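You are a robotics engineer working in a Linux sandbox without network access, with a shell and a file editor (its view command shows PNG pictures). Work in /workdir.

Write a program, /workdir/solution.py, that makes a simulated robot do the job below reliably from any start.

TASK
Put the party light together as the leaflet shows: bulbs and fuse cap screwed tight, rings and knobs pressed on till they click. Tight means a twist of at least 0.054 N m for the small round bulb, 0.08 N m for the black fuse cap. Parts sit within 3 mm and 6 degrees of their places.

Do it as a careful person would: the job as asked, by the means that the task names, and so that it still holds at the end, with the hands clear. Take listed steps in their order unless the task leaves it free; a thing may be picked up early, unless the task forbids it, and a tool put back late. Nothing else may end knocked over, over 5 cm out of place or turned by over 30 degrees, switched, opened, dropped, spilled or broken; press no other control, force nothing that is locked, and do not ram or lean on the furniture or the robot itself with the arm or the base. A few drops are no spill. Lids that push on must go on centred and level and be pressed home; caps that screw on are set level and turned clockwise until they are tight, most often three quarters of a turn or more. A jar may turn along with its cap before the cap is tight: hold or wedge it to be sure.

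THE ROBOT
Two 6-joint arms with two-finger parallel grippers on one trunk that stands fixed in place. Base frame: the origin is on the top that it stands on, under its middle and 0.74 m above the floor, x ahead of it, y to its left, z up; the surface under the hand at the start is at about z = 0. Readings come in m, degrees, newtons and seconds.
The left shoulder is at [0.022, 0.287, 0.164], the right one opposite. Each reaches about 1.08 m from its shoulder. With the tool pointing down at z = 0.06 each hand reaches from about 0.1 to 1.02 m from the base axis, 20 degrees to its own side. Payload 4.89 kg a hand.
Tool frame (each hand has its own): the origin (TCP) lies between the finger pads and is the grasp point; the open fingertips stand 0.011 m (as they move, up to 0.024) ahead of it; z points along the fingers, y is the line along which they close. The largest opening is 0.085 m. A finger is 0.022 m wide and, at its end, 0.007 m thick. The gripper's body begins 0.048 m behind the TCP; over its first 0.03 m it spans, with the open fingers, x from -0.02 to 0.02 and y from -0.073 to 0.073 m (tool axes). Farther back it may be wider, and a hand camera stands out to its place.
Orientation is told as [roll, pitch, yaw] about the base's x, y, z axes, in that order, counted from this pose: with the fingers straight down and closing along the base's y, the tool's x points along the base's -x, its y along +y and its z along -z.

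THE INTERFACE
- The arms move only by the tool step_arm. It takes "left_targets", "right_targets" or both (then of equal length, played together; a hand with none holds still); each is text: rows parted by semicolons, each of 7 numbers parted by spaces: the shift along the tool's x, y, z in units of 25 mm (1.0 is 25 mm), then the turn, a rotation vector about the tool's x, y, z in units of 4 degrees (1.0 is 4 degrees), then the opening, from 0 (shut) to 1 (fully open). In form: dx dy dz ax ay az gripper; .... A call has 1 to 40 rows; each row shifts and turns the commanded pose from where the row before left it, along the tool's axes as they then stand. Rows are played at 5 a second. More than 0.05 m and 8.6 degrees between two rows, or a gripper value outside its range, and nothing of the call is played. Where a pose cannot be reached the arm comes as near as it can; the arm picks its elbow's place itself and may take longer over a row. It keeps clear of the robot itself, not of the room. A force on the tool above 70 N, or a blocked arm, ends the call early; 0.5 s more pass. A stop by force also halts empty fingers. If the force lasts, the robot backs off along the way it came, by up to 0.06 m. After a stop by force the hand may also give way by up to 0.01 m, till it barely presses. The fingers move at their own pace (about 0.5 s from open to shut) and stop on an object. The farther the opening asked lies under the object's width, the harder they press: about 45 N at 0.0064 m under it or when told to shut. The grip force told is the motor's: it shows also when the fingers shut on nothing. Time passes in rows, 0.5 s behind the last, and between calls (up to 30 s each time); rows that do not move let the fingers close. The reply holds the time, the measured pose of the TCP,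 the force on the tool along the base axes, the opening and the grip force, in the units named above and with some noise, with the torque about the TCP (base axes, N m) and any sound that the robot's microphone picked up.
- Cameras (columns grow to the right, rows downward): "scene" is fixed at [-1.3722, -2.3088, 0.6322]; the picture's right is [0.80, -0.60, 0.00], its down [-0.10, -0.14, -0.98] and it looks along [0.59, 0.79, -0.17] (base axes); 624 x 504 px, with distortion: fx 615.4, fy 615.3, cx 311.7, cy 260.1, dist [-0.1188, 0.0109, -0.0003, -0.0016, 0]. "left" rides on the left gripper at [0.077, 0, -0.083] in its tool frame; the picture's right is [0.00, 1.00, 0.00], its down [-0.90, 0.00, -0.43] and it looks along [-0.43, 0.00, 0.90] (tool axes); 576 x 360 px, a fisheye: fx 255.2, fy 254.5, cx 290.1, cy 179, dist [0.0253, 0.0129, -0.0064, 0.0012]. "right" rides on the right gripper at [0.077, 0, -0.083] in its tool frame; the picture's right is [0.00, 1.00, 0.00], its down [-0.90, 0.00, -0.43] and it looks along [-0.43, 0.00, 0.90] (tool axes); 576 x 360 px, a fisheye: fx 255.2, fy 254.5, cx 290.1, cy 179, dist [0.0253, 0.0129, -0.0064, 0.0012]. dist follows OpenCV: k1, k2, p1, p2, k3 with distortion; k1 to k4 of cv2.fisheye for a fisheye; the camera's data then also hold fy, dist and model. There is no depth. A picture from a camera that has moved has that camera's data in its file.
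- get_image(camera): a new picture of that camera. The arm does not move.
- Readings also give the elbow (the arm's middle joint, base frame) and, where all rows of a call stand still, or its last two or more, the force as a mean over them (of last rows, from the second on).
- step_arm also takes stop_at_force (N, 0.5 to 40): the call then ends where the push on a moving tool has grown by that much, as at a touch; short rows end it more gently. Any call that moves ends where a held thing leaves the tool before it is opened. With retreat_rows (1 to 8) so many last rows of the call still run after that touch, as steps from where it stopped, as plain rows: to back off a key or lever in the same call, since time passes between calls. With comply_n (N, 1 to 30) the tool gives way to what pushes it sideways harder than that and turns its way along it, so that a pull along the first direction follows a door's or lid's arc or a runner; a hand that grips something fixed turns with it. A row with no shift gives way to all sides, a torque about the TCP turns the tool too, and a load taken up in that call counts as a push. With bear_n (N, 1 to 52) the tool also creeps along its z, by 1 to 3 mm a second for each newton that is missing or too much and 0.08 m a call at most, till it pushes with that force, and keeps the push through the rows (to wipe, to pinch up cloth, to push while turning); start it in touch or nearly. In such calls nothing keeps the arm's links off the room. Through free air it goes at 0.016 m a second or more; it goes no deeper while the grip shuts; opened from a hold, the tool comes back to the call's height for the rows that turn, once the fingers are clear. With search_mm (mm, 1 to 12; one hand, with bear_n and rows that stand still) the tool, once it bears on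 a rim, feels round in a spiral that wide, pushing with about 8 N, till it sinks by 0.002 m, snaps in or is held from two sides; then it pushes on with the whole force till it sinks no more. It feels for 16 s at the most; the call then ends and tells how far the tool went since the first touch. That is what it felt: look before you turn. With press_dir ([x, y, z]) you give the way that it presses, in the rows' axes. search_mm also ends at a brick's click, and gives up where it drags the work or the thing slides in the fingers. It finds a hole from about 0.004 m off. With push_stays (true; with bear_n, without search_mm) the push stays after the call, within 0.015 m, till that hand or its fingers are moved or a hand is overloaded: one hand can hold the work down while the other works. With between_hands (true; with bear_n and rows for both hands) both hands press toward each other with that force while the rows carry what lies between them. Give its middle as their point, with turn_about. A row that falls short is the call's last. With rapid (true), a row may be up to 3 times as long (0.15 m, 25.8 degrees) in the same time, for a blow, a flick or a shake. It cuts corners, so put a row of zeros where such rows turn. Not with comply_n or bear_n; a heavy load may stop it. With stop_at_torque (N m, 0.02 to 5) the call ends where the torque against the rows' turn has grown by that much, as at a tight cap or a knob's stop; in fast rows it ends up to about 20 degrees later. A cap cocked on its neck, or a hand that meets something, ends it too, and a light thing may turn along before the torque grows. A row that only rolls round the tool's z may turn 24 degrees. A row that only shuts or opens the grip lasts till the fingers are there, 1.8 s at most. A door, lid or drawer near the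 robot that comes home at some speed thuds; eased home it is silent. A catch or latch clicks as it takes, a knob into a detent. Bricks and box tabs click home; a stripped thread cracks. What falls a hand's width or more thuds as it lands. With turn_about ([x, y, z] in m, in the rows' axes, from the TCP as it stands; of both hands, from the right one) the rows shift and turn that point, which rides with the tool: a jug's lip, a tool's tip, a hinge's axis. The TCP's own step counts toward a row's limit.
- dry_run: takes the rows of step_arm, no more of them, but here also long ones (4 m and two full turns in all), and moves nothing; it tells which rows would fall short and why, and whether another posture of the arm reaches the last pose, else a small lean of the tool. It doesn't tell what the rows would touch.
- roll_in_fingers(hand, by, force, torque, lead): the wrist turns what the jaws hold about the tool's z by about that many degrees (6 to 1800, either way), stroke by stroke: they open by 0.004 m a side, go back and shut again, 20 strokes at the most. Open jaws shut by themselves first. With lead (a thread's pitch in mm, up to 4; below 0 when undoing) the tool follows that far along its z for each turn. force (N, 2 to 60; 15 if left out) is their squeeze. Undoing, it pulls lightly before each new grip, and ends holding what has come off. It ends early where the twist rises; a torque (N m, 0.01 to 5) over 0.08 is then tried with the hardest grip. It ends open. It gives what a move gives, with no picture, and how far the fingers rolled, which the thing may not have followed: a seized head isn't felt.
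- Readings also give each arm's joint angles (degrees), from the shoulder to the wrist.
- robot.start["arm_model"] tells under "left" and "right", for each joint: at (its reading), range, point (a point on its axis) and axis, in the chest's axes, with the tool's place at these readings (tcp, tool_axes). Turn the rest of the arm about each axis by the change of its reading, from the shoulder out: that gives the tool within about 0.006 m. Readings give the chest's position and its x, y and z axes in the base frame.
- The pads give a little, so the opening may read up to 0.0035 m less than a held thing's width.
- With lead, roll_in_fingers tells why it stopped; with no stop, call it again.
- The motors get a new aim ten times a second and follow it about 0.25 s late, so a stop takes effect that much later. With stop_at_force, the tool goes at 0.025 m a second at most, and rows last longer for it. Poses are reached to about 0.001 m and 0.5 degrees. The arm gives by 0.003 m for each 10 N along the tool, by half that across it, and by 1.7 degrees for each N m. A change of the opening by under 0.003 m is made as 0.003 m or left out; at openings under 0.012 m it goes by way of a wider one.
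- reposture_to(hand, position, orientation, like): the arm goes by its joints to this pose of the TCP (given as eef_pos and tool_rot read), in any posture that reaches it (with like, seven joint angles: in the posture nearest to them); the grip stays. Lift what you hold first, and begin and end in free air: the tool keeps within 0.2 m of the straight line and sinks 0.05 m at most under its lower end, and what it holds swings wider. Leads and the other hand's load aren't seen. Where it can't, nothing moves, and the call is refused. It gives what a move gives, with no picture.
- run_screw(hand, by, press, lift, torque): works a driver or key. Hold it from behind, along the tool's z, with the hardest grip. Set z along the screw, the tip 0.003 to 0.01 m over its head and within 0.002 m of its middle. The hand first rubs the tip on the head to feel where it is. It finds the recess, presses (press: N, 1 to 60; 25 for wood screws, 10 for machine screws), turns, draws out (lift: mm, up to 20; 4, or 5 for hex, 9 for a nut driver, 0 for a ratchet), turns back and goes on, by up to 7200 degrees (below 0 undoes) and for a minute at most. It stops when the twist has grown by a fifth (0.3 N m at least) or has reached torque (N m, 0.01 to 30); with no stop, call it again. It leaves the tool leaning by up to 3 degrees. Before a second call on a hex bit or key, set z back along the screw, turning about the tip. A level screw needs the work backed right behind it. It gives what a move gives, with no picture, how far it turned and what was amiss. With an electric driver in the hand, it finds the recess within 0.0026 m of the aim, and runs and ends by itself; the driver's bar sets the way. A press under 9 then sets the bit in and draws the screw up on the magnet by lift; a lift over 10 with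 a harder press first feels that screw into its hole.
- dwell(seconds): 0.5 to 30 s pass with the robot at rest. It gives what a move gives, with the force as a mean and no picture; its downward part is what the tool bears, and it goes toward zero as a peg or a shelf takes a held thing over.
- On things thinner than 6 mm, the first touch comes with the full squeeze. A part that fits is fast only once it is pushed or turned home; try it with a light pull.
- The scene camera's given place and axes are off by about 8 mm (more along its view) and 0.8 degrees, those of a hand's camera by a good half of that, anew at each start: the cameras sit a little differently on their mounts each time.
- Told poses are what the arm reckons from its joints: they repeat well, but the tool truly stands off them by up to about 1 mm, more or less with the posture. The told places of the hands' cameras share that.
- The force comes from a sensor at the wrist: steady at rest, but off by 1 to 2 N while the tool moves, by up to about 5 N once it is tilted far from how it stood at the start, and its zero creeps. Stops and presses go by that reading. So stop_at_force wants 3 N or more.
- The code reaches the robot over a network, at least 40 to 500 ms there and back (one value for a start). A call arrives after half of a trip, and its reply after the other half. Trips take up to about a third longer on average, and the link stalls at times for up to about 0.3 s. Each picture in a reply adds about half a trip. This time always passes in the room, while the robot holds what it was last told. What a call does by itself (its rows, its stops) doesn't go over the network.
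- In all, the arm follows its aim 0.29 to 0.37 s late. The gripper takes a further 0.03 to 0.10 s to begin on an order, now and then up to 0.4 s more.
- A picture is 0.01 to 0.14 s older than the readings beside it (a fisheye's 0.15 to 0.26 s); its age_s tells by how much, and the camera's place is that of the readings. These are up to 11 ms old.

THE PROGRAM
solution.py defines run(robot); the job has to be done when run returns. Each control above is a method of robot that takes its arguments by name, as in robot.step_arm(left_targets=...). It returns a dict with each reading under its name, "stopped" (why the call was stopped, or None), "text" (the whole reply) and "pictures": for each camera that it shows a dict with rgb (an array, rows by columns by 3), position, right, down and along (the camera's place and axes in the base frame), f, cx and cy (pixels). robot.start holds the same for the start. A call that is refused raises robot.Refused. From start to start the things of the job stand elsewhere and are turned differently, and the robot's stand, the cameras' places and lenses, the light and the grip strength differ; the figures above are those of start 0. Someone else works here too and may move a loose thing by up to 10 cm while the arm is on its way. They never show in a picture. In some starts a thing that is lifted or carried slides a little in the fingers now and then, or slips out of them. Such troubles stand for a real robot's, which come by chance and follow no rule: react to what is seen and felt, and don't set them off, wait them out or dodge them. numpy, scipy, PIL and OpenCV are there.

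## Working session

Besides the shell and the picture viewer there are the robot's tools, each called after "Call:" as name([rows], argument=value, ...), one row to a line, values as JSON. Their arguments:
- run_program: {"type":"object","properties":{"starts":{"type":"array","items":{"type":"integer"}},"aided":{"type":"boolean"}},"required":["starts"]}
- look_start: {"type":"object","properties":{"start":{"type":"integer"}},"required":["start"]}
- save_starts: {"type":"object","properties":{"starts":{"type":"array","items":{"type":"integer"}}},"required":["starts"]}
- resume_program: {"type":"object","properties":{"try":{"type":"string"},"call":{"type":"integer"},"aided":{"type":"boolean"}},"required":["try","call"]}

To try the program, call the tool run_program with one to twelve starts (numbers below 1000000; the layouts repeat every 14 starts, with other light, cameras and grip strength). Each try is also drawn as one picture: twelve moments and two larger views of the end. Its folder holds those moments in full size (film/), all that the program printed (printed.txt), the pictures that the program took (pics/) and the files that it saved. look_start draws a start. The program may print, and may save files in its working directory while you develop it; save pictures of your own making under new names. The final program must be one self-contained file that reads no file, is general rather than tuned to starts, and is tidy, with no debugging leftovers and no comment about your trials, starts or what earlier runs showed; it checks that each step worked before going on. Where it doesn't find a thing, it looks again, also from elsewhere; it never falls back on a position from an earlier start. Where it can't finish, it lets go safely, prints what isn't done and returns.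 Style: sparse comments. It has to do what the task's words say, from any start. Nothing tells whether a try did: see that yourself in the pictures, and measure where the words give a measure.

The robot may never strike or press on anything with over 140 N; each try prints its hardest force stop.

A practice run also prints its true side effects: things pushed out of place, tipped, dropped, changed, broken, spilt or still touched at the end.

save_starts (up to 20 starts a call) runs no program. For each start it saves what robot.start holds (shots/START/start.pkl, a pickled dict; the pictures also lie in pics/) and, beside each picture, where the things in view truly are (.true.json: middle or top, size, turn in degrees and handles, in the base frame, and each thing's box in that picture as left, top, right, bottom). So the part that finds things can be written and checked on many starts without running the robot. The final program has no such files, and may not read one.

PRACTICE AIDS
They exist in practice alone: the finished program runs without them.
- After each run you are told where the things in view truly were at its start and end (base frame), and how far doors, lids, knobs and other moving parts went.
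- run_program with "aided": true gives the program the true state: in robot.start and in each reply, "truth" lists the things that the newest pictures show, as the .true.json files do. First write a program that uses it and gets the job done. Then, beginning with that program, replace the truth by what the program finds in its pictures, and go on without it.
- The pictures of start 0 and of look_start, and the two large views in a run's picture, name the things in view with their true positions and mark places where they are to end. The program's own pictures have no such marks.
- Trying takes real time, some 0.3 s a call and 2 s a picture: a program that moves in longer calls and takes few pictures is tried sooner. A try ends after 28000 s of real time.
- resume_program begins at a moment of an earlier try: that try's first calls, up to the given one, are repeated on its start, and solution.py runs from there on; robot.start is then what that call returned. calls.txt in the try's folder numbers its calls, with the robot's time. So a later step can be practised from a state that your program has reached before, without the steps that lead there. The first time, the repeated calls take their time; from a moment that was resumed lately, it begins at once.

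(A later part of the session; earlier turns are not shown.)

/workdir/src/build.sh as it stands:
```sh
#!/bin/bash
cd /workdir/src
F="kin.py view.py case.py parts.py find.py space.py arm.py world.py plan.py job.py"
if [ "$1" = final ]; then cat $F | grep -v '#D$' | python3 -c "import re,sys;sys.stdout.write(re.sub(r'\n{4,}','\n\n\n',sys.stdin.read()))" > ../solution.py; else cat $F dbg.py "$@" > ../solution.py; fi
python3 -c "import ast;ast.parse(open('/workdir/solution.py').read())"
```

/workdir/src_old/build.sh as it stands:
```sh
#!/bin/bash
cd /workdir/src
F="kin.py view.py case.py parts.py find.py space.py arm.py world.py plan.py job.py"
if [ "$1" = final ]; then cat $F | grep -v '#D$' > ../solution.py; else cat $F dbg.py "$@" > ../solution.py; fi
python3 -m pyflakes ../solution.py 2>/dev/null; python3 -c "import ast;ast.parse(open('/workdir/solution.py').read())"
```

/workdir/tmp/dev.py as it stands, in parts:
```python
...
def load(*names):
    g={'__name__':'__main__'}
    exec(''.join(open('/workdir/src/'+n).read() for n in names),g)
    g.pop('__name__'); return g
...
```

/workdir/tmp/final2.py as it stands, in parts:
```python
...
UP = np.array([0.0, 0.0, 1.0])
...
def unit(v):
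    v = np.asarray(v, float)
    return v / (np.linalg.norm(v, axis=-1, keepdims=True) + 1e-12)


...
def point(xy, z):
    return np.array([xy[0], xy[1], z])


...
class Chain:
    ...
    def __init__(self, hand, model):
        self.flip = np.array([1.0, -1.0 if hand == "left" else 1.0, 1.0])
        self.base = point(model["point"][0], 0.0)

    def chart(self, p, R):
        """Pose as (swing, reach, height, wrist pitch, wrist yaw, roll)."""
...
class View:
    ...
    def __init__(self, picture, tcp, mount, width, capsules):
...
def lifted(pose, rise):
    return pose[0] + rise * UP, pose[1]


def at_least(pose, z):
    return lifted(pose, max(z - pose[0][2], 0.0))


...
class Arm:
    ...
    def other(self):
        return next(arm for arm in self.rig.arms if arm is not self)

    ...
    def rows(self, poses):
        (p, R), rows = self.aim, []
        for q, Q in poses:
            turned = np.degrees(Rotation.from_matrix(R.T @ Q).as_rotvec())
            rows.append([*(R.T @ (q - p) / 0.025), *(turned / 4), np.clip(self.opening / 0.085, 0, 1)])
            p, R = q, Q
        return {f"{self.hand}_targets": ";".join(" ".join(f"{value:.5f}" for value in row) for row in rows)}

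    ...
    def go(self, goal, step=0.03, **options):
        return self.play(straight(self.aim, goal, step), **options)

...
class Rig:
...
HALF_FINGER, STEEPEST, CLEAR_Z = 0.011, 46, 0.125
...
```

```bash
cd /workdir; cat src/job.py
```

```text
@dataclass(frozen=True)
class Fit:
    """How a kind of part goes into its place; heights are those of its shape's origin above the panel."""

    foot: float  # fingertips above its underside
    entry: float  # where it begins to go on
    rest: float  # where it is let go
    play: float  # how much higher it may come to rest
    shows: float  # the share of its outline that a picture bears out once it is there
    squeeze: float = 0.005  # how far under its width the jaws are told to go


FITS = {
    "reflector": Fit(0.003, 0.02, 0.006, 0.0032, 0.45),
    "bulb": Fit(0.0, 0.05, 0.0435, 0.0017, 0.45),
    "dome": Fit(0.013, 0.048, 0.006, 0.005, 0.5),
    "ring": Fit(0.003, 0.05, 0.0013, 0.004, 0.36, 0.008),
    "fuse": Fit(0.023, 0.022, 0.0, 0.008, 0.4),
    "cap": Fit(0.008, 0.023, 0.0174, 0.0025, 0.28),
    "knob": Fit(0.005, 0.014, 0.0032, 0.004, 0.45),
}
# Height of the hand, squeeze, twist, thread's pitch in mm.
SCREWED = {"bulb": (0.055, 15, 0.1, 2.5), "cap": (0.0495, 20, 0.15, 1.6)}
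# Height of the hand, opening to come down with, opening to press with.
PRESSED = {"ring": (0.035, 0.062, 0.05), "knob": (0.045, 0.0, 0.0)}
SPARE, RELEASE = 0.017, 0.012
HALF_FINGER, STEEPEST, CLEAR_Z = 0.011, 46, 0.125
THREAD = 720  # degrees that a bulb or the cap goes at least before it is home
# Hand poses for the overview: x, y to the hand's own side, yaw of the left hand.
SURVEY = ((0.5, 0.16, 0), (0.5, 0.5, 0), (0.52, 0.46, -150), (0.52, 0.17, -170), (0.32, 0.15, -170), (0.2, 0.16, -175),
          (0.3, 0.15, -90), (0.36, 0.42, -135), (0.3, 0.66, -100), (0.34, 0.6, 0), (0.26, 0.17, 0))
STEPS = ([(kind, spot, colour) for kind in ("reflector", "bulb", "dome", "ring") for colour, spot in LAMPS.items()]
         + [("fuse", HOLDER, None), ("cap", HOLDER, None)] + [("knob", spot, None) for spot in SHAFTS])


def grasp_pose(part, yaw, pitch):
    """The pose in which the jaws take the part; the yaw counts from its axis if it lies."""
    shape, foot = part.shape, FITS[part.kind].foot
    R = tool_axes(yaw + part.lies * azimuth(part.axis), pitch)
    tilt, sin, cos = np.clip(pitch / 25, -1, 1), abs(np.sin(np.radians(pitch))), np.cos(np.radians(pitch))
    if part.kind == "bulb":
        return part.p - R @ [-0.004 * tilt, 0, 0.018], R
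    tips = R[:, 2] * tip_reach(shape.width)
    if part.lies:
        toward_hand = -np.sign(part.axis @ R[:, 2]) if pitch else 1.0
        along = min(foot, 0.01) + HALF_FINGER * cos - 0.5 * shape.top
        depth = min(0.8 * shape.radius, 0.015) - HALF_FINGER * sin
        return part.middle + toward_hand * along * part.axis - depth * UP - tips, R
    aside = 0.006 * abs(tilt)
    if part.is_upset:
        aside = min(aside, max((shape.radius - 0.002) / cos - HALF_FINGER, 0.0))
    rise = foot + (HALF_FINGER - aside) * sin - 0.5 * shape.top
    return part.middle + rise * UP + np.sign(pitch) * aside * R[:, 0] - tips, R


def grasps(part):
    """The ways to take a part: yaw, pitch and cost. The dear ones only serve to move it to a better spot."""
    if part.lies:
        yaws, pitches = ((0, -15, 15, -30, 30, -45, 45), (40, 33, 25, 12, 0, -15, -25)) if part.kind == "bulb" else \
            ((0,), (58, 52, 47, 30, 15, 0, -15, -30))
        for yaw, back, pitch in product(yaws, (0, 180), pitches):
            slant = lean(part.seen_from(grasp_pose(part, yaw + back, pitch)))
            good = slant < STEEPEST + 2 and abs(yaw) <= 15
            yield yaw + back, pitch, abs(yaw) + (slant - 35 if good else 100 + abs(pitch))
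    elif part.is_upset:
        yield from ((yaw, pitch, 100 * (pitch == 0)) for yaw in YAWS for pitch in (-30, 60, 0))
    else:
        for yaw, pitch in product(YAWS, (64, 56, 48, 40, 33, 25, 12, 0, -15, -25, -35)):
            yield yaw, pitch, abs(pitch) + 5 * (pitch < 0) + 130 * (not -30 < pitch < STEEPEST)


def lowest_tip(pose, width):
    corners = [[x, y, tip_reach(width)] for x in (-HALF_FINGER, HALF_FINGER) for y in (-width / 2 - 0.007, width / 2 + 0.007)]
    return pose[0][2] + (corners @ pose[1][2]).min()


def lean(held):
    return np.degrees(np.arccos(np.clip(-held.axis[2], -1, 1)))


def setting_pose(held, p, yaw, axis=UP):
    """The pose that puts the held part's origin at p, with its axis as given when yaw is zero."""
    now = TOOL_DOWN @ held.axis
    R = turn(UP, yaw) @ turn(unit(np.cross(now, axis)), np.degrees(np.arccos(np.clip(now @ axis, -1, 1)))) @ TOOL_DOWN
    return p - R @ held.p, R


def ways_to_rest(held):
    """The held part as it can be put on the table at the origin, best way first."""
    ahead = azimuth(TOOL_DOWN @ held.axis)
    ways = [resting(held.kind, (0, 0), tilt, ahead + back, held.colour)
            for tilt in held.shape.tilts for back in ((0, 180) if tilt % 180 else (0,))]
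    poses = [setting_pose(held, part.p, 0, part.axis) for part in ways]
    fine = [part for part, pose in zip(ways, poses) if pose[1][2, 2] < -0.4 and lowest_tip(pose, held.shape.width) > 0]
    hanging = held.carried((np.zeros(3), TOOL_DOWN))
    return fine or [replace(hanging, p=hanging.p - point(hanging.middle, min(ball[2] - ball[3] for ball in hanging.balls())))]


class Job:
    def __init__(self, robot):
        self.rig = Rig(robot)
        self.arms = self.rig.arms
        self.world = World(self.arms)
        self.planner = Planner(self.world, self.arms)
        self.refusals = Counter()  # how often, in this step, an arm has tried a spot, a pitch or a grasp in vain
        self.used_spots = []  # where a part was put down in this step
        self.wary = False  # whether the part in work may have fallen over
        self.missing = set()  # kinds of which a part was lost and hasn't been found
        self.turned = 0  # degrees that the part in work has been screwed in

    # Looking

    def survey(self):
        """Looks over the whole table with both hands and maps it."""
        views = {arm: [] for arm in self.arms}
        self.rig.move_both([at_least(arm.aim, 0.32) for arm in self.arms])
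        for x, y, yaw in SURVEY:
            self.rig.move_both([(np.array([x, side * y, 0.3]), tool_axes(side * yaw)) for side in (1, -1)])
            for arm in self.arms:
                arm.parked = False
                views[arm].append(arm.look())
        results = {arm: calibrate(views[arm], arm.mount) for arm in self.arms}
        if not any(results.values()):
            raise Stuck("the case isn't in sight")
        for arm, result in results.items():
            note(f"calibration {arm.hand} {result and np.round(np.hstack(result) * 1000, 1)}")  #D
            if result and self.world.overview is None:
                arm.mount = result[0]
            for view in views[arm]:
                view.remount(arm.mount)
        self.world.case = max(filter(None, results.values()), key=lambda result: result[2])[1]
        self.world.map_table([view for arm in self.arms for view in views[arm]])
        note(" ".join(f"{p.name}({p.p[0]:.2f},{p.p[1]:.2f}){p.score:.2f}" for p in self.world.parts), f"doubts {len(self.world.doubts)} news {np.round(self.world.news, 2).tolist()}")  #D
        return views

    def survey_again(self):
        self.planner.retire()
        for arm in self.arms:
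            arm.opening = 0.085
            if not arm.parked:
                raise Stuck(f"the {arm.hand} arm doesn't get clear of the table")
        self.survey()

    def calibrate_closely(self, arm, views):
        """Measures the camera's mount again, now with close views of the panel from several sides."""
        for x, yaw, pitch in ((-0.08, 90, 0), (0.0, 30, 0), (0.08, 90, 20), (0.05, 160, 0), (-0.03, -90, 0)):
            p, along = on_case(self.world.case, x, 0.0, 0.1), np.degrees(self.world.case[3])
            options = [Option(arm, [(p, tool_axes(along + yaw + off, pitch))], abs(off)) for off in (0, -30, 30)]
            if self.planner.arrive(options, 0.085):
                views = views + [arm.look()]
        result = calibrate(views, arm.mount)
        note(f"calibration {arm.hand} {len(views)} {result and np.round(np.hstack(result) * 1000, 1)}")  #D
        if result:
            arm.mount, self.world.case = result[:2]

    def looks_at(self, xy):
        """Close views of a place on the table, each from another side."""
        yaws = []
        while True:
            options = []
            for arm, yaw, pitch in product(self.arms, YAWS[::2], (-15, 0, 25)):
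                R = tool_axes(yaw, pitch)
                alike = sum(25 * (1 + np.cos(np.radians(yaw - other))) ** 2 for other in yaws)
                cost = alike + pitch / 2 + self.distance(arm, xy)
                options.append(Option(arm, [(point(xy, 0.0) - CLEAR_Z * R[:, 2], R)], cost, (yaw,)))
            option = self.planner.arrive(options, 0.085)
            if option is None:
                return
            yaws.append(option.tag[0])
            yield option.arm.look()

    def inspect(self, xy, kind, colour):
        """Looks closely at a place, from up to three sides; when wary, gives the part of this kind there, however it rests."""
        world, views = self.world, []
        for view in islice(self.looks_at(xy), 3):
            views.append(view)
            world.update([view], xy - 0.1, xy + 0.1)
            known = any(part.score > SURE and np.linalg.norm(part.middle[:2] - xy) < 0.03 for part in world.parts)
            empty = bareness([view], level_grid(xy - 0.02, xy + 0.02, 0.002, 0.0)).mean() > 0.95
            if empty or (known and not self.wary):
                return None
        if not views or not self.wary:
            return None
        part = recognise(kind, colour, xy, views)
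        note(f"   recognised {part.name} {np.round(part.middle, 3)} {np.round(part.axis, 2)} {part.score:.2f}")  #D
        rivals = [other.score for other in world.parts if other.overlaps(part) and other.name != part.name]
        if part.score < max(rivals + [LIKELY]) or world.is_taken(part.middle):
            return None
        world.add(part)
        return part

    def locate(self, kind, colour):
        """The surest part of this kind; searches the table if none is known."""
        world = self.world
        for again in (False, True):
            if again:
                self.wary = True
                self.survey_again()
                world.doubts = world.news + world.doubts
            if not world.matches(kind, colour, SURE):
                world.doubts = [part.middle[:2] for part in world.matches(kind, colour, 0.0)] + world.doubts
            while world.doubts and not world.matches(kind, colour, SURE):
                note(f"   search {kind} at {world.doubts[0]}")  #D
                part = self.inspect(world.doubts.pop(0), kind, colour)
                if part is not None and part.score > SURE:
                    return part
            for part in sorted(world.matches(kind, colour), key=lambda part: -part.score):
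                if self.wary and not part.in_block:
                    part = self.inspect(part.middle[:2], kind, colour)
                if part is not None:
                    return part
        raise Stuck(f"no {kind} is to be found")

    def look_for(self, kind, colour, near):
        """Finds a part that was lost near this place, by what has changed on the table."""
        self.wary = True
        self.survey_again()
        for xy in sorted(self.world.news, key=lambda xy: np.linalg.norm(xy - near[:2]))[:5]:
            part = self.inspect(xy, kind, colour)
            if part is not None:
                return part
        self.missing.add(kind)
        return None

    def glance(self, part, view):
        """The part as this picture shows it, or None if it isn't there."""
        world = self.world
        if part.in_block:
            if not world.sight_block([view]):
                part.score = 0.0
        elif part.is_upset:
            seen = appraise(part, [view])
            world.parts.remove(part)
            world.parts.append(seen if seen.score > LIKELY else replace(part, score=0.0))
        else:
            world.update([view], part.p[:2] - 0.13, part.p[:2] + 0.13)
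        same = [other for other in world.matches(part.kind, part.colour) if np.linalg.norm(other.p - part.p) < 0.015]
        note(f"   glance {[(np.round((o.p - part.p)[:2] * 1000, 1), round(o.score, 2)) for o in same]}")  #D
        return same[0] if same else None

    def confirm(self, part, views):
        """The part fitted to two close pictures, or None if the later one doesn't show it."""
        if part.in_block:
            return self.glance(part, views[-1])
        seen = appraise(part, views, 0.003)
        note(f"   confirm {np.round((seen.p - part.p)[:2] * 1000, 1)} {angle_between(seen.R, part.R):.1f} {seen.score:.2f} {seen.fitted(views[1:]).score:.2f}")  #D
        if seen.score < 0.15 or seen.fitted(views[-1:]).score < 0.2:
            return None
        self.world.parts[self.world.parts.index(part)] = seen
        return seen

    # Taking and setting down

    @staticmethod
    def distance(arm, p):
        return 25 * np.linalg.norm(p[:2] - arm.chain.base[:2])

    def setting_options(self, arm, held, spot):
        fit, case = FITS[held.kind], self.world.case
        heights = max(fit.entry + 0.04, 0.08), fit.entry + 0.008, fit.rest
        for yaw in YAWS:
            poses = [setting_pose(held, on_case(case, *spot, z), yaw) for z in heights]
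            facing = heading(yaw) @ unit(on_case(case, 0.5 * spot[0], BAR_Y) - on_case(case, *spot))
            if arm.spare(poses[-1]) > 4:
                yield Option(arm, poses, 8 * facing * np.sign(spot[1]), (yaw,))

    def handicap(self, arm, held, spot):
        """The cost of leaving it to this arm to set a part in that is held like this."""
        solids, opening = self.world.solids(spot), held.shape.width + RELEASE
        able = any(self.planner.rate([option], opening, solids) for option in self.setting_options(arm, held, spot))
        return 150 * (not able) + 60 * self.refusals[arm, spot]

    @staticmethod
    def usual_hold(part):
        part = resting(part.kind, (0, 0), 77 if part.kind == "bulb" else 0)
        return part.seen_from(grasp_pose(part, 0, 40 * part.lies))

    def grasp_options(self, part, spot):
        for arm in self.arms:
            handicaps = {None: self.handicap(arm, self.usual_hold(part), spot)}
            for yaw, pitch, cost in grasps(part):
                pose = grasp_pose(part, yaw, pitch)
                way = pitch if cost < 100 and part.axis[2] > -0.7 else None
                if way not in handicaps:
                    handicaps[way] = self.handicap(arm, part.seen_from(pose), spot)
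                cost += min(handicaps[way], handicaps[None] + (50 if part.is_upset else 150))
                cost += self.distance(arm, part.p) + 120 * self.refusals[arm, pitch] + 40 * self.refusals[arm, yaw, pitch]
                yield Option(arm, [at_least(pose, CLEAR_Z), self.hover(part, pose), pose], cost, (yaw, pitch))

    @staticmethod
    def hover(part, pose, gap=0.016):
        return lifted(pose, part.height + gap - lowest_tip(pose, part.shape.width))

    def take(self, part, spot):
        """Picks the part up; gives the arm that holds it, or None."""
        world, opening = self.world, part.shape.width + SPARE
        world.make_room(part)
        option = self.planner.arrive(self.grasp_options(part, spot), opening, part)
        if option is None:
            note(f"   no way to {part.name} {part.p}")  #D
            part.score *= 0.6
            return None
        arm = option.arm
        self.refusals[(arm, *option.tag)] += 1
        note(f"take {part.name} {np.round(part.p, 3)} {arm.hand} {option.tag}")  #D
        views = [arm.look()]
        part = self.glance(part, views[0])
        if part is None or self.planner.gaps(arm, grasp_pose(part, *option.tag), opening, world.solids(part))[0] < 0.001:
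            return None
        arm.go(self.hover(part, grasp_pose(part, *option.tag)), 0.005, stop_at_force=10)
        seen = self.confirm(part, views + [arm.look()])
        self.confirmed(seen)  #D
        if seen is not None and self.grasp(arm, seen, grasp_pose(seen, *option.tag)):
            world.parts.remove(seen)
            arm.go(lifted(arm.aim, 0.03), 0.008)
        arm.go(at_least(arm.aim, CLEAR_Z), 0.02)
        if arm.held is None:
            seen = self.glance(seen or part, arm.look())
            if seen is not None:
                seen.score *= 0.7
                self.refusals[arm, option.tag[1]] += 1
            return None
        return arm

    def grasp(self, arm, part, pose):
        opening = arm.opening
        arm.go(self.hover(part, pose, 0.008))
        arm.go(pose, 0.003, stop_at_force=6)
        if not arm.at(pose, 0.002):
            return False
        arm.grip(part.shape.width - FITS[part.kind].squeeze)
        held = part.seen_from(arm.pose)
        held.p[1] = 0.0
        arm.held = held
        note(f"   grip {arm.width} {arm.reads('grip_force')}")  #D
        if not arm.holds():
            if part.in_block and arm.width < 0.002:
                self.world.place_block(self.world.block + [0, 0, np.pi])  # the fuse must be at its other end
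            arm.held = None
            arm.grip(opening)
        elif part.kind == "bulb":
            arm.held = on_brass(held.carried(arm.pose), [arm.look()]).seen_from(arm.pose)
        self.gripped(arm)  #D
        return arm.held is not None

    @staticmethod
    def let_go(arm):
        arm.grip(arm.held.shape.width + RELEASE)
        arm.held = None
        arm.rise(max(CLEAR_Z - arm.aim[0][2], 0.045))

    def lay_down(self, arm, taker):
        """Puts the held part on a free spot of the table, where the taker can take it anew."""
        held, world = arm.held, self.world
        opening, solids = held.shape.width + SPARE, world.solids()
        options = []
        for (spot, room), yaw, (rank, way) in product(world.free_spots(), YAWS[::2], enumerate(ways_to_rest(held))):
            pose = setting_pose(held, spot + turn(UP, yaw) @ way.p, yaw, way.axis)
            laid = held.carried(pose)
            again = grasp_pose(laid, 0, 40 if held.kind == "bulb" else 52) if laid.lies else grasp_pose(laid, yaw, 0)
            awkward = min(self.planner.gaps(taker, again, opening, solids)[:2]) < 0.005
            cost = 60 * rank + 100 * awkward + 20 * np.linalg.norm((spot - arm.aim[0])[:2]) - 400 * min(room, 0.07)
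            cost += 55 * sum(np.linalg.norm(spot - used) < 0.06 for used in self.used_spots)
            options.append(Option(arm, [at_least(pose, CLEAR_Z), pose], cost, (spot,)))
        option = self.planner.arrive(options, opening)
        if option is None:
            raise Stuck(f"there is no room to put the {held.name} down")
        pose = option.poses[-1]
        self.used_spots += option.tag
        note(f"   lay down at {np.round(pose[0], 3)} axis {np.round(held.carried(pose).axis, 2)} tool {np.round(pose[1][:, 2], 2)}")  #D
        arm.go(lifted(pose, 0.02), 0.015)
        arm.go(lifted(pose, -0.001), 0.0015, stop_at_force=3)
        world.add(replace(held.carried(pose), score=1.0))
        self.wary |= held.kind != "bulb"
        self.let_go(arm)

    def come_to(self, spot, options, opening):
        """Arrives over a spot of the panel by one of options(), making sure that the case is where it was thought to be."""
        world = self.world
        for _ in range(3):
            expected = on_case(world.case, *spot)
            option = self.planner.arrive(options(), opening, spot)
            if option is None:
                return None
            if not self.sight(option.arm):
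                option.arm.rise(0.12)
                self.sight(option.arm)
            elif np.linalg.norm(on_case(world.case, *spot) - expected) < 0.006:
                return option
        raise Stuck("the case isn't where it was")

    def sight(self, arm):
        """Checks the case and the held part by a picture; False if the case doesn't show."""
        view = arm.look()
        if arm.held is not None:
            carried = arm.held.carried(arm.pose)
            seen = as_held(carried, arm.pose[1], view)
            if seen is not carried:
                note(f"   SWUNG {angle_between(seen.R, carried.R):.0f} {np.round((seen.middle - carried.middle) * 1000)}")  #D
                arm.held = seen.seen_from(arm.pose)
            view.cover(seen.outline(view.p)[0])
        return self.world.sight_case(view)

    def seat(self, arm, spot):
        """Brings the held part into its place on the panel; False if it doesn't get there."""
        held, world, fit = arm.held, self.world, FITS[arm.held.kind]
        if lean(held) > STEEPEST + 5:
            return False
        option = self.come_to(spot, lambda: self.setting_options(arm, held, spot), held.shape.width + RELEASE)
        self.refusals[arm, spot] += option is None
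        if option is None or arm.held is not held:
            return False
        note(f"   seat {option.tag}")  #D

        def pose_at(z):
            return setting_pose(held, on_case(world.case, *spot, z), *option.tag)

        def above_rest():
            return held.carried(arm.pose).p[2] - PANEL_Z - fit.rest

        arm.go(pose_at(fit.entry + 0.008), 0.012)
        for _ in range(2):
            self.sight(arm)
            self.gripped(arm, "hand")  #D
            if arm.held is not held:
                break
            arm.go(pose_at(fit.entry + 0.003))
            touched = arm.go(pose_at(fit.rest - 0.004), MM, stop_at_force=3)["stopped"]
            note(f"   down {above_rest() * 1000:.1f} {arm.reads('wrist_force')}")  #D
            for _ in range(2):
                if above_rest() > fit.play:
                    arm.play([arm.aim], bear_n=3, search_mm=4, press_dir=list(-arm.aim[1][2]))
                    note(f"   felt {above_rest() * 1000:.1f} {arm.reads('wrist_force')}")  #D
            if touched and above_rest() < fit.play:
                return True
            arm.go(lifted(arm.aim, max(fit.entry + 0.008 - fit.rest - above_rest(), 0.005)), 0.005)
        arm.rise(0.04)
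        return False

    def is_in_place(self, arm, kind, spot):
        """Whether the part that the arm has just let go shows in its place, from here or from straight above."""
        fit = FITS[kind]
        if np.linalg.norm((arm.aim[0] - on_case(self.world.case, *spot))[:2]) > 0.06:
            return False
        for again in (False, True):
            if again:
                arm = self.come_over(spot, fit.rest + SHAPES[kind].top + 0.03, 0.085)[0]
            views = [arm.look()]
            seen = Part(kind, on_case(self.world.case, *spot, fit.rest), np.eye(3)).swept(views, 0.002)[0].fitted(views)
            note(f"   seen {np.round((seen.p - on_case(self.world.case, *spot))[:2] * 1000, 1)} {seen.score:.2f}")  #D
            self.released(arm)  #D
            if seen.score > fit.shows:
                return True
        return False

    # Making fast

    def come_over(self, spot, z, opening, sweep=0):
        """Brings an empty, upright hand over a spot of the panel; gives the arm and the pose at height z."""
        def options():
            for arm, yaw in product(self.arms, YAWS):
                poses = [(on_case(self.world.case, *spot, z), tool_axes(yaw - off)) for off in range(0, sweep + 1, 40)]
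                if np.ptp([arm.chain.chart(*pose)[5] for pose in poses]) < sweep + 1:
                    yield Option(arm, [lifted(poses[0], 0.045), *poses], 10 * arm.parked, (yaw,))

        option = self.come_to(spot, options, opening)
        if option is None:
            raise Stuck("no hand gets there")
        return option.arm, (on_case(self.world.case, *spot, z), tool_axes(*option.tag))

    def screw(self, spot, z, force, torque, lead, opening=0.04):
        """Turns till the twist rises; a part that binds before it has run down its thread is backed off and begun anew."""
        arm, pose = self.come_over(spot, z, opening, 160)
        arm.go(lifted(pose, 0.03))
        arm.go(pose, 0.004, stop_at_force=6)

        def roll(by, **limit):
            reply = self.rig.call("roll_in_fingers", hand=arm.hand, by=by, force=force, lead=np.sign(by) * lead, **limit)
            arm.settle()
            arm.opening = opening
            note(f"   rolled {reply.get('fingers rolled')} {reply['stopped']} z {(arm.pose[0][2] - self.world.case[2]) * 1000:.1f}")  #D
            return abs(reply["fingers rolled"]), reply["stopped"] or ""

        for _ in range(5):
            rolled, stop = roll(1440, torque=torque)
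            self.turned += rolled
            tight = "torque asked for" in stop
            if tight and self.turned < THREAD:
                roll(-self.turned - 120)
                arm.opening = arm.width - 0.004
                arm.go((point(arm.aim[0], pose[0][2]), arm.aim[1]), MM, stop_at_force=3)
                self.turned, tight = 0, False
            elif stop:
                break
            arm.grip(opening)
            arm.play(arm.arc(arm.aim, (point(pose[0], arm.aim[0][2]), pose[1])))
        arm.grip(opening)
        arm.rise(0.06)
        self.released(arm, "fast")  #D
        return tight

    def press(self, spot, z, opening, pressing, snaps):
        """Presses till a snap is heard; snaps is how many were heard before this part was set on."""
        arm, pose = self.come_over(spot, z, opening)
        arm.go(lifted(pose, 0.008), 0.005, stop_at_force=6)
        arm.grip(pressing)
        arm.go(lifted(pose, -0.002), 0.002, stop_at_force=4)
        note(f"   touch z {(arm.pose[0][2] - self.world.case[2]) * 1000:.1f}")  #D
        for push in (30, 42, 52):
            arm.play([arm.aim] * 6, bear_n=push)
            note(f"   press {push} {self.rig.snaps > snaps} z {(arm.pose[0][2] - self.world.case[2]) * 1000:.1f}")  #D
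            if self.rig.snaps > snaps:
                break
        arm.go(lifted(pose, 0.008), 0.004)
        arm.grip(opening)
        arm.rise(0.05)
        self.released(arm, "fast")  #D
        return self.rig.snaps > snaps

    def make_fast(self, kind, spot, snaps):
        if kind in SCREWED:
            return any(self.screw(spot, *SCREWED[kind]) for _ in range(2))
        if kind in PRESSED:
            return any(self.press(spot, *PRESSED[kind], snaps) for _ in range(2))
        return True

    # The whole

    def fit_part(self, kind, spot, colour):
        colour, part, stack = colour if kind == "dome" else None, None, self.world.stacks[spot]
        self.refusals, self.used_spots, self.wary = Counter(), [], kind in self.missing
        for _ in range(16):
            snaps, self.turned, slipped = self.rig.snaps, 0, False
            try:
                arm, part = self.take(part or self.locate(kind, colour), spot), None
                if arm is None:
                    continue
                if not self.seat(arm, spot):
                    usual = self.usual_hold(arm.held)
                    self.lay_down(arm, min((arm, arm.other), key=lambda taker: self.handicap(taker, usual, spot)))
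                    continue
            except Slipped as slip:
                arm, slipped = slip.args[0], True
                note(f"   LOST {arm.width} at {arm.pose[0]}")  #D
            self.let_go(arm)
            last = arm.aim[0]
            stack.append((SHAPES[kind].radius, FITS[kind].rest + SHAPES[kind].top))
            placed = self.is_in_place(arm, kind, spot)
            if placed and self.make_fast(kind, spot, snaps):
                return
            part = self.look_for(kind, colour, last)
            if part is None and (placed or not slipped):
                if kind in SCREWED | PRESSED and self.make_fast(kind, spot, snaps):
                    return
                raise Stuck(f"the {kind} isn't home and is nowhere else to be seen")
            stack.pop()
        raise Stuck(f"the {kind} doesn't go in")

    def clear_away(self):
        """Puts down what is still held and takes the arms away from the work."""
        for arm in self.arms:
            try:
                if arm.held is not None:
                    self.lay_down(arm, arm)
            except Slipped:
                arm.held = None
            except Stuck as trouble:
                print(f"Still in the {arm.hand} hand: {trouble}.")
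        if self.world.room is not None:
            self.planner.retire()


def run(robot):
    job, left = Job(robot), list(STEPS)
    try:
        views = job.survey()
        for arm in job.arms:
            job.calibrate_closely(arm, views[arm])
        while left:
            note(f"== {left[0][0]} {left[0][2]} t={job.rig.reading['time']} call {job.rig.count}")  #D
            job.fit_part(*left[0])
            left.pop(0)
    except (Stuck, robot.Refused) as trouble:
        print(f"Stopped: {trouble}. Not done:", ", ".join(f"{colour or ''} {kind}".strip() for kind, _, colour in left))
    job.clear_away()
    finish(job, left)  #D
```

```bash
cd /workdir; cat src/plan.py src/kin.py src/space.py src/dbg.py src/x8.py; cat runs/043_start230/printed.txt; grep -v dry_run runs/043_start230/calls.txt | tail -22
```

```text
TRAVEL_HEIGHTS = (0.12, 0.16, 0.2, 0.26, 0.33)
PARKING = [np.array([*place, 0.3, 0.0, 90.0, 0.0]) for place in ((-55, 0.33), (-90, 0.3), (-130, 0.38), (-160, 0.48))]
WALL_X, BETWEEN_ARMS = 0.705, 0.035
YAWS = range(-180, 180, 15)


class Stuck(Exception):
    """A step that can't be done."""


@dataclass
class Option:
    """A way to do something: the poses that it needs, the first being where the arm arrives."""

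    arm: Arm
    poses: list
    cost: float = 0.0
    tag: tuple = ()


class Planner:
    def __init__(self, world, arms):
        self.world, self.arms = world, arms
        self.pillars = {arm: joined(MAST, [part[:2] for part in arm.other.capsules(arm.other.aim)]) for arm in arms}

    def gaps(self, arm, pose, opening, solids, load=None):
        """The room left at this pose to the known things and to everything else, and the arm as balls."""
        links, spare = arm.chain.links(arm.chain.chart(*pose))
        hand = hand_balls(opening) if load is None else np.vstack([hand_balls(opening), load.balls()])
        hand[:, :3] = pose[0] + hand[:, :3] @ pose[1].T
        wrist, rest = beads([part[7:] for part in links]), beads([part[2:7] for part in links])
        balls = np.vstack([hand, wrist, rest])
        centres, radii = balls[:, :3], balls[:, 3]
        others = [(at_voxels(self.world.room, centres) + np.maximum(centres[:, 2] - ROOM_HIGH[2], 0) - radii).min() + 0.004,
                  (centres[:, 2] - radii)[radii > 0.015].min() - 0.005, WALL_X - (centres[:, 0] + radii).max(),
                  capsule_gap(np.vstack([hand, wrist]), [part[:4] for part in links]) - 0.02,
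                  capsule_gap(balls, self.pillars[arm])]
        return (solids.distance(centres) - radii).min(), min(others) if spare > 0 else -1.0, balls

    @staticmethod
    def berth(arm, pose):
        """The arm at this pose as capsules, widened from its shoulder on by the room that the other one leaves it."""
        a, b, r = arm.capsules(pose)
        return a, b, r + BETWEEN_ARMS * (np.arange(len(r)) > 2)

    def routes(self, arm, goal, other):
        """Clear paths for the arm to the goal, past the other arm's berth: the lowest one of each sort."""
        solids, opening, chain = self.world.solids(), max(arm.width, arm.opening), arm.chain

        def gaps(pose, load=None):
            known, others, balls = self.gaps(arm, pose, opening, solids, load)
            return np.array([known, min(others, capsule_gap(balls, other))])

        least = np.min([gaps(arm.aim), gaps(goal), [0.005, 0.014]], 0) - 0.004
        for rises_first, reach in ((True, None), (True, 0.33), (True, 0.5), (False, 0.33)):
            for z in TRAVEL_HEIGHTS:
                ends = at_least(arm.aim, z * rises_first), at_least(goal, z)
                charts = [chain.chart(*pose) for pose in ends]
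                stops = [ends[0], *(chain.pose([c[0], reach, max(c[2], z), 0.0, 90.0, c[5]]) for c in charts if reach), ends[1]]
                level = [pose for a, b in zip(stops, stops[1:]) for pose in arm.arc(a, b)]
                up, down = straight(arm.aim, ends[0]), straight(ends[1], goal)
                if all((gaps(pose, arm.held) > [0.015, least[1]]).all() for pose in level[::-1]) and \
                        all((gaps(pose) > least).all() for pose in up + down):
                    yield up + level + down
                    break

    @staticmethod
    def follow(arm, paths, then=()):
        """Moves the arm along the first of the paths that it can follow, along with the poses that come then."""
        path = next((path for path in paths if arm.can_follow([*path, *then])), None)
        if path is None:
            return False
        arm.parked = False
        arrived = arm.play(path)["stopped"] is None and arm.at(path[-1])
        return arrived and (len(then) < 2 or arm.can_follow(then))

    def park(self, arm, chart):
        arrived = self.follow(arm, self.routes(arm, arm.chain.pose(chart), self.berth(arm.other, arm.other.aim)))
        arm.parked |= arrived
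        return arrived

    def rate(self, options, opening, solids):
        """The options that are clear of the table's things, best first, each with the arm's balls."""
        rated = []
        for option in options:
            gap, balls = 1.0, []
            for pose in reversed(option.poses):
                *here, body = self.gaps(option.arm, pose, opening, solids)
                gap, balls = min(gap, *here), balls + [body]
                if gap < 0.002:
                    break
            else:
                roll = [option.arm.chain.chart(*pose)[5] for pose in (option.arm.aim, option.poses[0])]
                cramped = 3000 * max(0.015 - gap, 0) + 3 * max(6 - option.arm.spare(option.poses[-1]), 0)
                cost = option.cost + cramped + 0.03 * abs(roll[0] - roll[1]) + 3 * option.arm.parked
                rated.append((cost, option, np.vstack(balls)))
        return [entry[1:] for entry in sorted(rated, key=lambda entry: entry[0])]

    def reach(self, option, balls):
        """Moves the other arm out of the way and this one to the option's first pose."""
        arm, idle = option.arm, option.arm.other
        places = [(None, self.berth(idle, idle.aim))] * idle.parked
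        places += [(chart, self.berth(idle, idle.chain.pose(chart))) for chart in PARKING]
        for chart, other in sorted(places, key=lambda place: -min(capsule_gap(balls, place[1]), 0.045)):
            paths, trial = tee(self.routes(arm, option.poses[0], other))
            if capsule_gap(balls, other) > 0.005 and any(trial) and (chart is None or self.park(idle, chart)):
                return self.follow(arm, paths, option.poses)
        return False

    def retire(self):
        """Takes both arms out of the way."""
        for raised, arm in product((False, False, True), self.arms):
            if raised and not arm.parked:
                arm.go(at_least(arm.aim, 0.3), 0.02, stop_at_force=15)
            if not arm.parked:
                any(self.park(arm, chart) for chart in PARKING)

    def arrive(self, options, opening, without=None):
        """Takes an arm to the best option that works; None if none does."""
        rated = self.rate(options, opening, self.world.solids(without))
        rated = [entry for i, entry in enumerate(rated) if sum(other.arm is entry[0].arm for other, _ in rated[:i]) < 40]
        for afresh in (False, True) if rated else ():
            if afresh:
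                self.retire()
            for option, balls in rated:
                if option.arm.held is None:
                    option.arm.opening = opening
                if self.reach(option, balls):
                    return option
        return None
"""Puts the party light together: maps the table with the hand cameras, then fits the parts in the leaflet's order."""

from collections import Counter
from copy import copy
from dataclasses import dataclass, replace
from functools import cached_property
from itertools import islice, product, tee

import numpy as np
import cv2
from scipy import ndimage
from scipy.optimize import least_squares
from scipy.spatial.transform import Rotation

MM = 0.001
UP = np.array([0.0, 0.0, 1.0])
LEVEL = np.eye(3)[:2]
HANDS = ("left", "right")
TOOL_DOWN = np.diag([-1.0, 1.0, -1.0])
CAMERA = np.array([0.077, 0.0, -0.083])
CAMERA_AXES = np.array([[0.0, -0.903, -0.4297], [1.0, 0.0, 0.0], [0.0, -0.4297, 0.903]])
SPHERE = np.array([[np.cos(2.4 * i) * np.sqrt(1 - z * z), np.sin(2.4 * i) * np.sqrt(1 - z * z), z]
                   for i, z in enumerate(np.linspace(-0.98, 0.98, 60))])
# The trunk's mast as capsules: ends, ends, radii.
MAST = (np.array([[0.0, 0.0, 0.0], [0.01, 0.0, 0.085], [0.012, 0.0, 0.1]]),
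        np.array([[0.0, 0.0, 0.025], [-0.08, 0.0, 0.085], [-0.175, 0.0, 0.78]]),
        np.array([0.045, 0.032, 0.024]))


def unit(v):
    v = np.asarray(v, float)
    return v / (np.linalg.norm(v, axis=-1, keepdims=True) + 1e-12)


def heading(deg):
    return np.array([np.cos(np.radians(deg)), np.sin(np.radians(deg)), 0.0])


def azimuth(v):
    return np.degrees(np.arctan2(v[1], v[0]))


def turn(axis, deg):
    return cv2.Rodrigues(np.asarray(axis, float) * np.radians(deg))[0]


def tool_axes(yaw, pitch=0.0):
    """Fingers down, closing level; a positive pitch lifts the camera's side."""
    return turn(UP, yaw) @ turn([0, 1, 0], pitch) @ TOOL_DOWN


def point(xy, z):
    return np.array([xy[0], xy[1], z])


def tip_reach(width):
    """How far the fingertips stand ahead of the TCP at this opening."""
    return np.sqrt(0.0575**2 - (width / 2 - 0.0057) ** 2) - 0.033


def hand_blocks(width):
    """Convex pieces of the gripper, as corners in the tool frame."""
    y, z = width / 2, tip_reach(width)
    pieces = [(0.012, [(y - 0.0005, z), (y + 0.009, z), (y + 0.014, z - 0.04), (y - 0.0005, z - 0.04)]),
              (0.02, [(y, z - 0.038), (y + 0.014, z - 0.036), (0.03, -0.1), (0.007, -0.085)]),
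              (0.014, [(y + 0.005, z - 0.036), (y + 0.029, z - 0.048), (y + 0.03, z - 0.06), (0.05, -0.1), (0.03, -0.1)])]
    blocks = [np.array([[s * half, side * a, b] for s in (-1, 1) for a, b in outline])
              for half, outline in pieces for side in (-1, 1)]
    return blocks + [np.array([[s * 0.03, a, b] for s in (-1, 1) for a in (-0.04, 0.04) for b in (-0.1, -0.064)])]


def joined(*capsules):
    return tuple(np.concatenate([c[i] for c in capsules]) for i in range(3))


class Chain:
    """Kinematics of one arm. The left arm is the mirror image of the right one."""

    SHOULDER, UPPER, FORE, SIDE, WRIST, TOOL = 0.164, 0.425, 0.392, 0.134, 0.1, 0.242

    def __init__(self, hand, model):
        self.flip = np.array([1.0, -1.0 if hand == "left" else 1.0, 1.0])
        self.base = point(model["point"][0], 0.0)

    def chart(self, p, R):
        """Pose as (swing, reach, height, wrist pitch, wrist yaw, roll)."""
        p, x, z = (p - self.base) * self.flip, R[:, 0] * self.flip, R[:, 2] * self.flip
        w = p - self.TOOL * z
        swing = azimuth(w) - np.degrees(np.arcsin(min(self.SIDE / np.hypot(w[0], w[1]), 1.0)))
        u, v = heading(swing), heading(swing + 90)
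        a = unit(np.cross(z, v))
        angles = np.degrees([np.arctan2(-a[2], a @ u), np.arccos(z @ v), np.arctan2(np.cross(-a, x) @ z, -a @ x)])
        return np.array([swing, p @ u, p[2], *angles])

    def frames(self, c):
        u, v = heading(c[0]), heading(c[0] + 90)
        pitch, yaw, roll = np.radians(c[3:])
        a = np.cos(pitch) * u - np.sin(pitch) * UP
        z = np.cos(yaw) * v - np.sin(yaw) * (np.sin(pitch) * u + np.cos(pitch) * UP)
        x = -a * np.cos(roll) - np.cross(z, a) * np.sin(roll)
        p = c[1] * u + c[2] * UP + (self.SIDE + self.TOOL * np.cos(yaw)) * v
        return u, v, a, x, z, p

    def pose(self, c):
        x, z, p = [q * self.flip for q in self.frames(c)[3:]]
        return self.base + p, np.column_stack([x, np.cross(z, x), z])

    def links(self, c):
        """Capsules (ends, ends, radii) of the arm, and the degrees that its joints have to spare."""
        u, v, a, _, z, p = self.frames(c)
        w3 = p - self.TOOL * z
        w2 = w3 - self.WRIST * a
        s = self.SHOULDER * UP
        out, rise = w2 @ u, w2[2] - self.SHOULDER
        cos = (out**2 + rise**2 - self.UPPER**2 - self.FORE**2) / (2 * self.UPPER * self.FORE)
        bend = np.arccos(np.clip(cos, -1, 1))
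        lean = np.arctan2(out, rise) - np.arctan2(self.FORE * np.sin(bend), self.UPPER + self.FORE * np.cos(bend))
        q = np.array([c[0], np.degrees(lean), np.degrees(bend), np.degrees(lean + bend) - c[3], c[4], c[5]])
        spare = min((q - [-165, -90, 18, -60, 25, -170]).min(), ([165, 107, 158, 268, 155, 170] - q).min())
        e = s + self.UPPER * (np.sin(lean) * u + np.cos(lean) * UP)
        w1 = w2 - 0.127 * v
        parts = [(0.02 * UP, 0.03 * UP, 0.076), (0.06 * UP, s + 0.02 * UP, 0.06), (s, s + 0.158 * v, 0.06),
                 (s + 0.138 * v, e + 0.138 * v, 0.052), (e + 0.027 * v, e + 0.147 * v, 0.057),
                 (e + 0.007 * v, w1, 0.04), (w1 - 0.02 * v, w2, 0.04), (w2 - 0.012 * a, w3 + 0.01 * a, 0.04),
                 (w3 - 0.02 * z, w3 + 0.06 * z, 0.04)]
        ends = [self.base + np.array([part[i] for part in parts]) * self.flip for i in (0, 1)]
        return (*ends, np.array([part[2] for part in parts])), spare



class Solids:
    """Upright boxes with rounded corners, standing on the table: x, y, yaw, half length, half width, rounding, top."""

    def __init__(self, rows):
        self.rows = np.array(rows, float).reshape(-1, 7)

    def distance(self, points):
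        x, y, yaw, length, width, rounding, top = self.rows.T
        dx, dy = points[:, :1] - x, points[:, 1:2] - y
        along = np.maximum(np.abs(dx * np.cos(yaw) + dy * np.sin(yaw)) - length, 0)
        across = np.maximum(np.abs(dy * np.cos(yaw) - dx * np.sin(yaw)) - width, 0)
        out, above = np.hypot(along, across) - rounding, points[:, 2:] - top
        gap = np.hypot(np.maximum(out, 0), np.maximum(above, 0)) + np.minimum(np.maximum(out, above), 0)
        return gap.min(1, initial=1.0)


def post(xy, radius, top):
    return xy[0], xy[1], 0.0, 0.0, 0.0, radius, top


ROOM_LOW, ROOM_HIGH, VOXEL = np.array([-0.1, -0.76, 0.004]), np.array([0.76, 0.84, 0.33]), 0.008
VOXELS = np.stack(np.meshgrid(*map(np.arange, ROOM_LOW, ROOM_HIGH, [VOXEL] * 3), indexing="ij"), -1).astype(np.float32)
FLOOR_PLAN = VOXELS[:, :, 0] * np.float32([1, 1, 0])


def at_voxels(field, points):
    return ndimage.map_coordinates(field, ((points - ROOM_LOW) / VOXEL).T[: field.ndim], order=1, mode="nearest")


def strangers(views, known, radius):
    """Marks where things at least this big cover the table, other than the known ones."""
    apart = known.distance(FLOOR_PLAN.reshape(-1, 3)).reshape(FLOOR_PLAN.shape[:2]) > 0.012
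    covered = (bareness(views, FLOOR_PLAN) < 0.4) & apart
    return cv2.morphologyEx(covered.astype(np.uint8), cv2.MORPH_OPEN, disc(round(radius / VOXEL))) > 0


def carve(views, feet):
    """The voxels of the things on these feet: they rise, a little wider, wherever the pictures don't look through."""
    through = sum(view.sample(view.bare, view.project(VOXELS), cv2.INTER_NEAREST).astype(int) for view in views)
    filled = through < 2
    filled[:, :, 0] = feet
    for k in range(1, filled.shape[2]):
        below = filled[:, :, k - 1]
        filled[:, :, k] &= ndimage.binary_dilation(below) if k == 8 else below
    return filled


def distances(filled):
    return (ndimage.distance_transform_edt(~filled) - 0.5) * VOXEL


import pickle, time, sys
np.set_printoptions(suppress=True, linewidth=200)
NOTES = open('notes.txt', 'w'); LOG = open('log.txt', 'w'); KEPT = []; T0 = time.time()
def note(*a):
    print(*a, file=NOTES, flush=True)
def _log(self, name, kw, r):
    self.count += 1
    LOG.write(f'## {self.count} {name} { {k:(v if not isinstance(v,str) else v[-60:]) for k,v in kw.items()} }\n' + r['text'] + '\n'); LOG.flush()
    extra = ' | '.join(l for l in r['text'].split('\n') if not l.startswith(('head pan', 'left_', 'right_', 'chest', 'time', 'left joints', 'right joints', 'fingers rolled', 'strokes')))
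    if extra and name != 'get_image': note(f'   [{self.count} {name[:4]}] {extra[:260]}')
def _keep(self, view, picture, arm):
    KEPT.append(dict(n=len(KEPT), call=self.count, hand=arm.hand, tcp=view.tcp, width=view.width, mount=arm.mount, capsules=view.capsules, pose=arm.pose,
                     held=arm.held and (arm.held.kind, arm.held.p, arm.held.R, arm.held.colour), picture={k: (cv2.imencode('.png', v)[1] if k == 'rgb' else v) for k, v in picture.items()},
                     case=WORLD[0].case if WORLD else None, truth=self.reading.get('truth'), stage=sys._getframe(2).f_code.co_name, step=STEP[:],
                     parts=[(p.kind, p.p, p.R, p.colour, p.score) for p in WORLD[0].parts]))
    with open('views.pkl', 'ab') as f: pickle.dump(KEPT[-1], f)
    KEPT[-1] = None
    note(f'   pic {len(KEPT) - 1} {sys._getframe(2).f_code.co_name}') if sys._getframe(2).f_code.co_name != 'survey' else None
Rig.log, Rig.keep, Rig.count = _log, _keep, 0
WORLD = []; STEP = []
_wi = World.__init__
def _winit(self, arms): _wi(self, arms); WORLD.append(self)
World.__init__ = _winit
def finish(job, left):
    print('left', len(left), 'sim', job.rig.reading['time'], 'real', round(time.time() - T0))
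_run = run
def run(robot):
    import traceback
    try: _run(robot)
    except Exception:
        note(traceback.format_exc()); print('CRASH', traceback.format_exc().splitlines()[-1])
_fp = Job.fit_part
def _fit_part(self, *a):
    STEP[:] = a
    return _fp(self, *a)
Job.fit_part = _fit_part

NAMES = dict(reflector='reflector', bulb='bulb', dome='lamp dome', ring='dome ring', fuse='cartridge fuse', cap='fuse cap', knob='knob')
def true_of(job, part):
    tr = job.rig.reading.get('truth') or []
    if isinstance(tr, dict): tr = tr.get('things', [])
    mid = part.p + part.R[:, 2] * (-0.0085 if part.kind == 'bulb' else part.shape.top / 2)
    c = [t for t in tr if NAMES[part.kind] in t['name'] and 'centre' in t]
    if not c: return None, None
    t = min(c, key=lambda t: np.linalg.norm(t['centre'] - mid))
    return np.array(t['centre']) - mid, t
def _confirmed(self, seen):
    if seen is None: return
    d, t = true_of(self, seen)
    if d is not None: note(f"   TRUE table {np.round(d * 1000, 1)} tilt {t['tilt']}")
def _gripped(self, arm, label='grip'):
    if arm.held is None: return
    if label == 'grip' and arm.held.kind != 'bulb' and 'truth' in self.rig.reading: arm.look()
    d, t = true_of(self, arm.held.carried(arm.pose))
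    if d is not None: note(f"   TRUE {label} {np.round(d @ arm.pose[1] * 1000, 1)} tilt {t['tilt']}")
def _released(self, arm, label='set'):
    if 'truth' not in self.rig.reading: return
    if label != 'set': arm.look()
    kind, spot, colour = STEP
    part = Part(kind, on_case(self.world.case, *spot, FITS[kind].rest), np.eye(3), colour)
    d, t = true_of(self, part)
    if d is not None: note(f"   TRUE {label} {np.round(d * 1000, 1)} tilt {t['tilt']}")
Job.confirmed, Job.gripped, Job.released = _confirmed, _gripped, _released

STEPS[:] = [s for s in STEPS if s[0] == 'reflector']
Stopped: there is no room to put the reflector down. Not done: blue reflector, red bulb, yellow bulb, green bulb, blue bulb, red dome, yellow dome, green dome, blue dome, red ring, yellow ring, green ring, blue ring, fuse, cap, knob, knob
Still in the right hand: there is no room to put the reflector down.
149 231.9 s step_arm
150 238.0 s step_arm
151 239.2 s step_arm
152 240.9 s step_arm
153 240.9 s get_image
155 250.4 s step_arm
156 251.2 s step_arm
164 260.6 s step_arm
171 269.9 s step_arm
172 274.6 s step_arm
174 274.7 s get_image
175 279.7 s step_arm
176 279.8 s get_image
177 281.1 s step_arm
178 283.6 s step_arm
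179 285.2 s step_arm
180 286.4 s step_arm
181 287.3 s step_arm
290 301.1 s step_arm
557 334.3 s step_arm
871 375.6 s step_arm
1039 398.6 s step_arm
```

```bash
cd /workdir/src; cat > x9.py <<'EOF'

def run(robot):
    print(robot.start['text'])
    rig = Rig.__new__(Rig)
    class R: pass
    import pickle
    base = pickle.load(open('/workdir/shots/0/start.pkl', 'rb')) if 'arm_model' not in robot.start else robot.start
    robot.start.setdefault('arm_model', base['arm_model'])
    rig.__init__(robot)
    arm = rig.arms[1]
    arm.opening = arm.width - 0.005
    print('chart', np.round(arm.chain.chart(*arm.pose), 3), 'other', np.round(arm.other.chain.chart(*arm.other.pose), 3))
    for name, d in (('up', UP), ('back', -arm.aim[1][:, 2]), ('tobase', unit(point(arm.chain.base - arm.aim[0], 0)))):
        poses = [(arm.aim[0] + d * t, arm.aim[1]) for t in np.arange(1, 21) * 0.005]
        print(name, robot.dry_run(**arm.rows(poses))['text'][:600])
    r = arm.go(lifted(arm.aim, 0.03), 0.008); print(r['text'][:1500])
    r = arm.go(at_least(arm.aim, CLEAR_Z), 0.02); print(r['text'][:1500])
    for name, d in (('up', UP), ('back', -arm.aim[1][:, 2]), ('tobase', unit(point(arm.chain.base - arm.aim[0], 0)))):
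        poses = [(arm.aim[0] + d * t, arm.aim[1]) for t in np.arange(1, 21) * 0.005]
        print(name, robot.dry_run(**arm.rows(poses))['text'][:600])
EOF
./build.sh x9.py; ls /workdir/shots | head -3
```

```text
0
1
10
```

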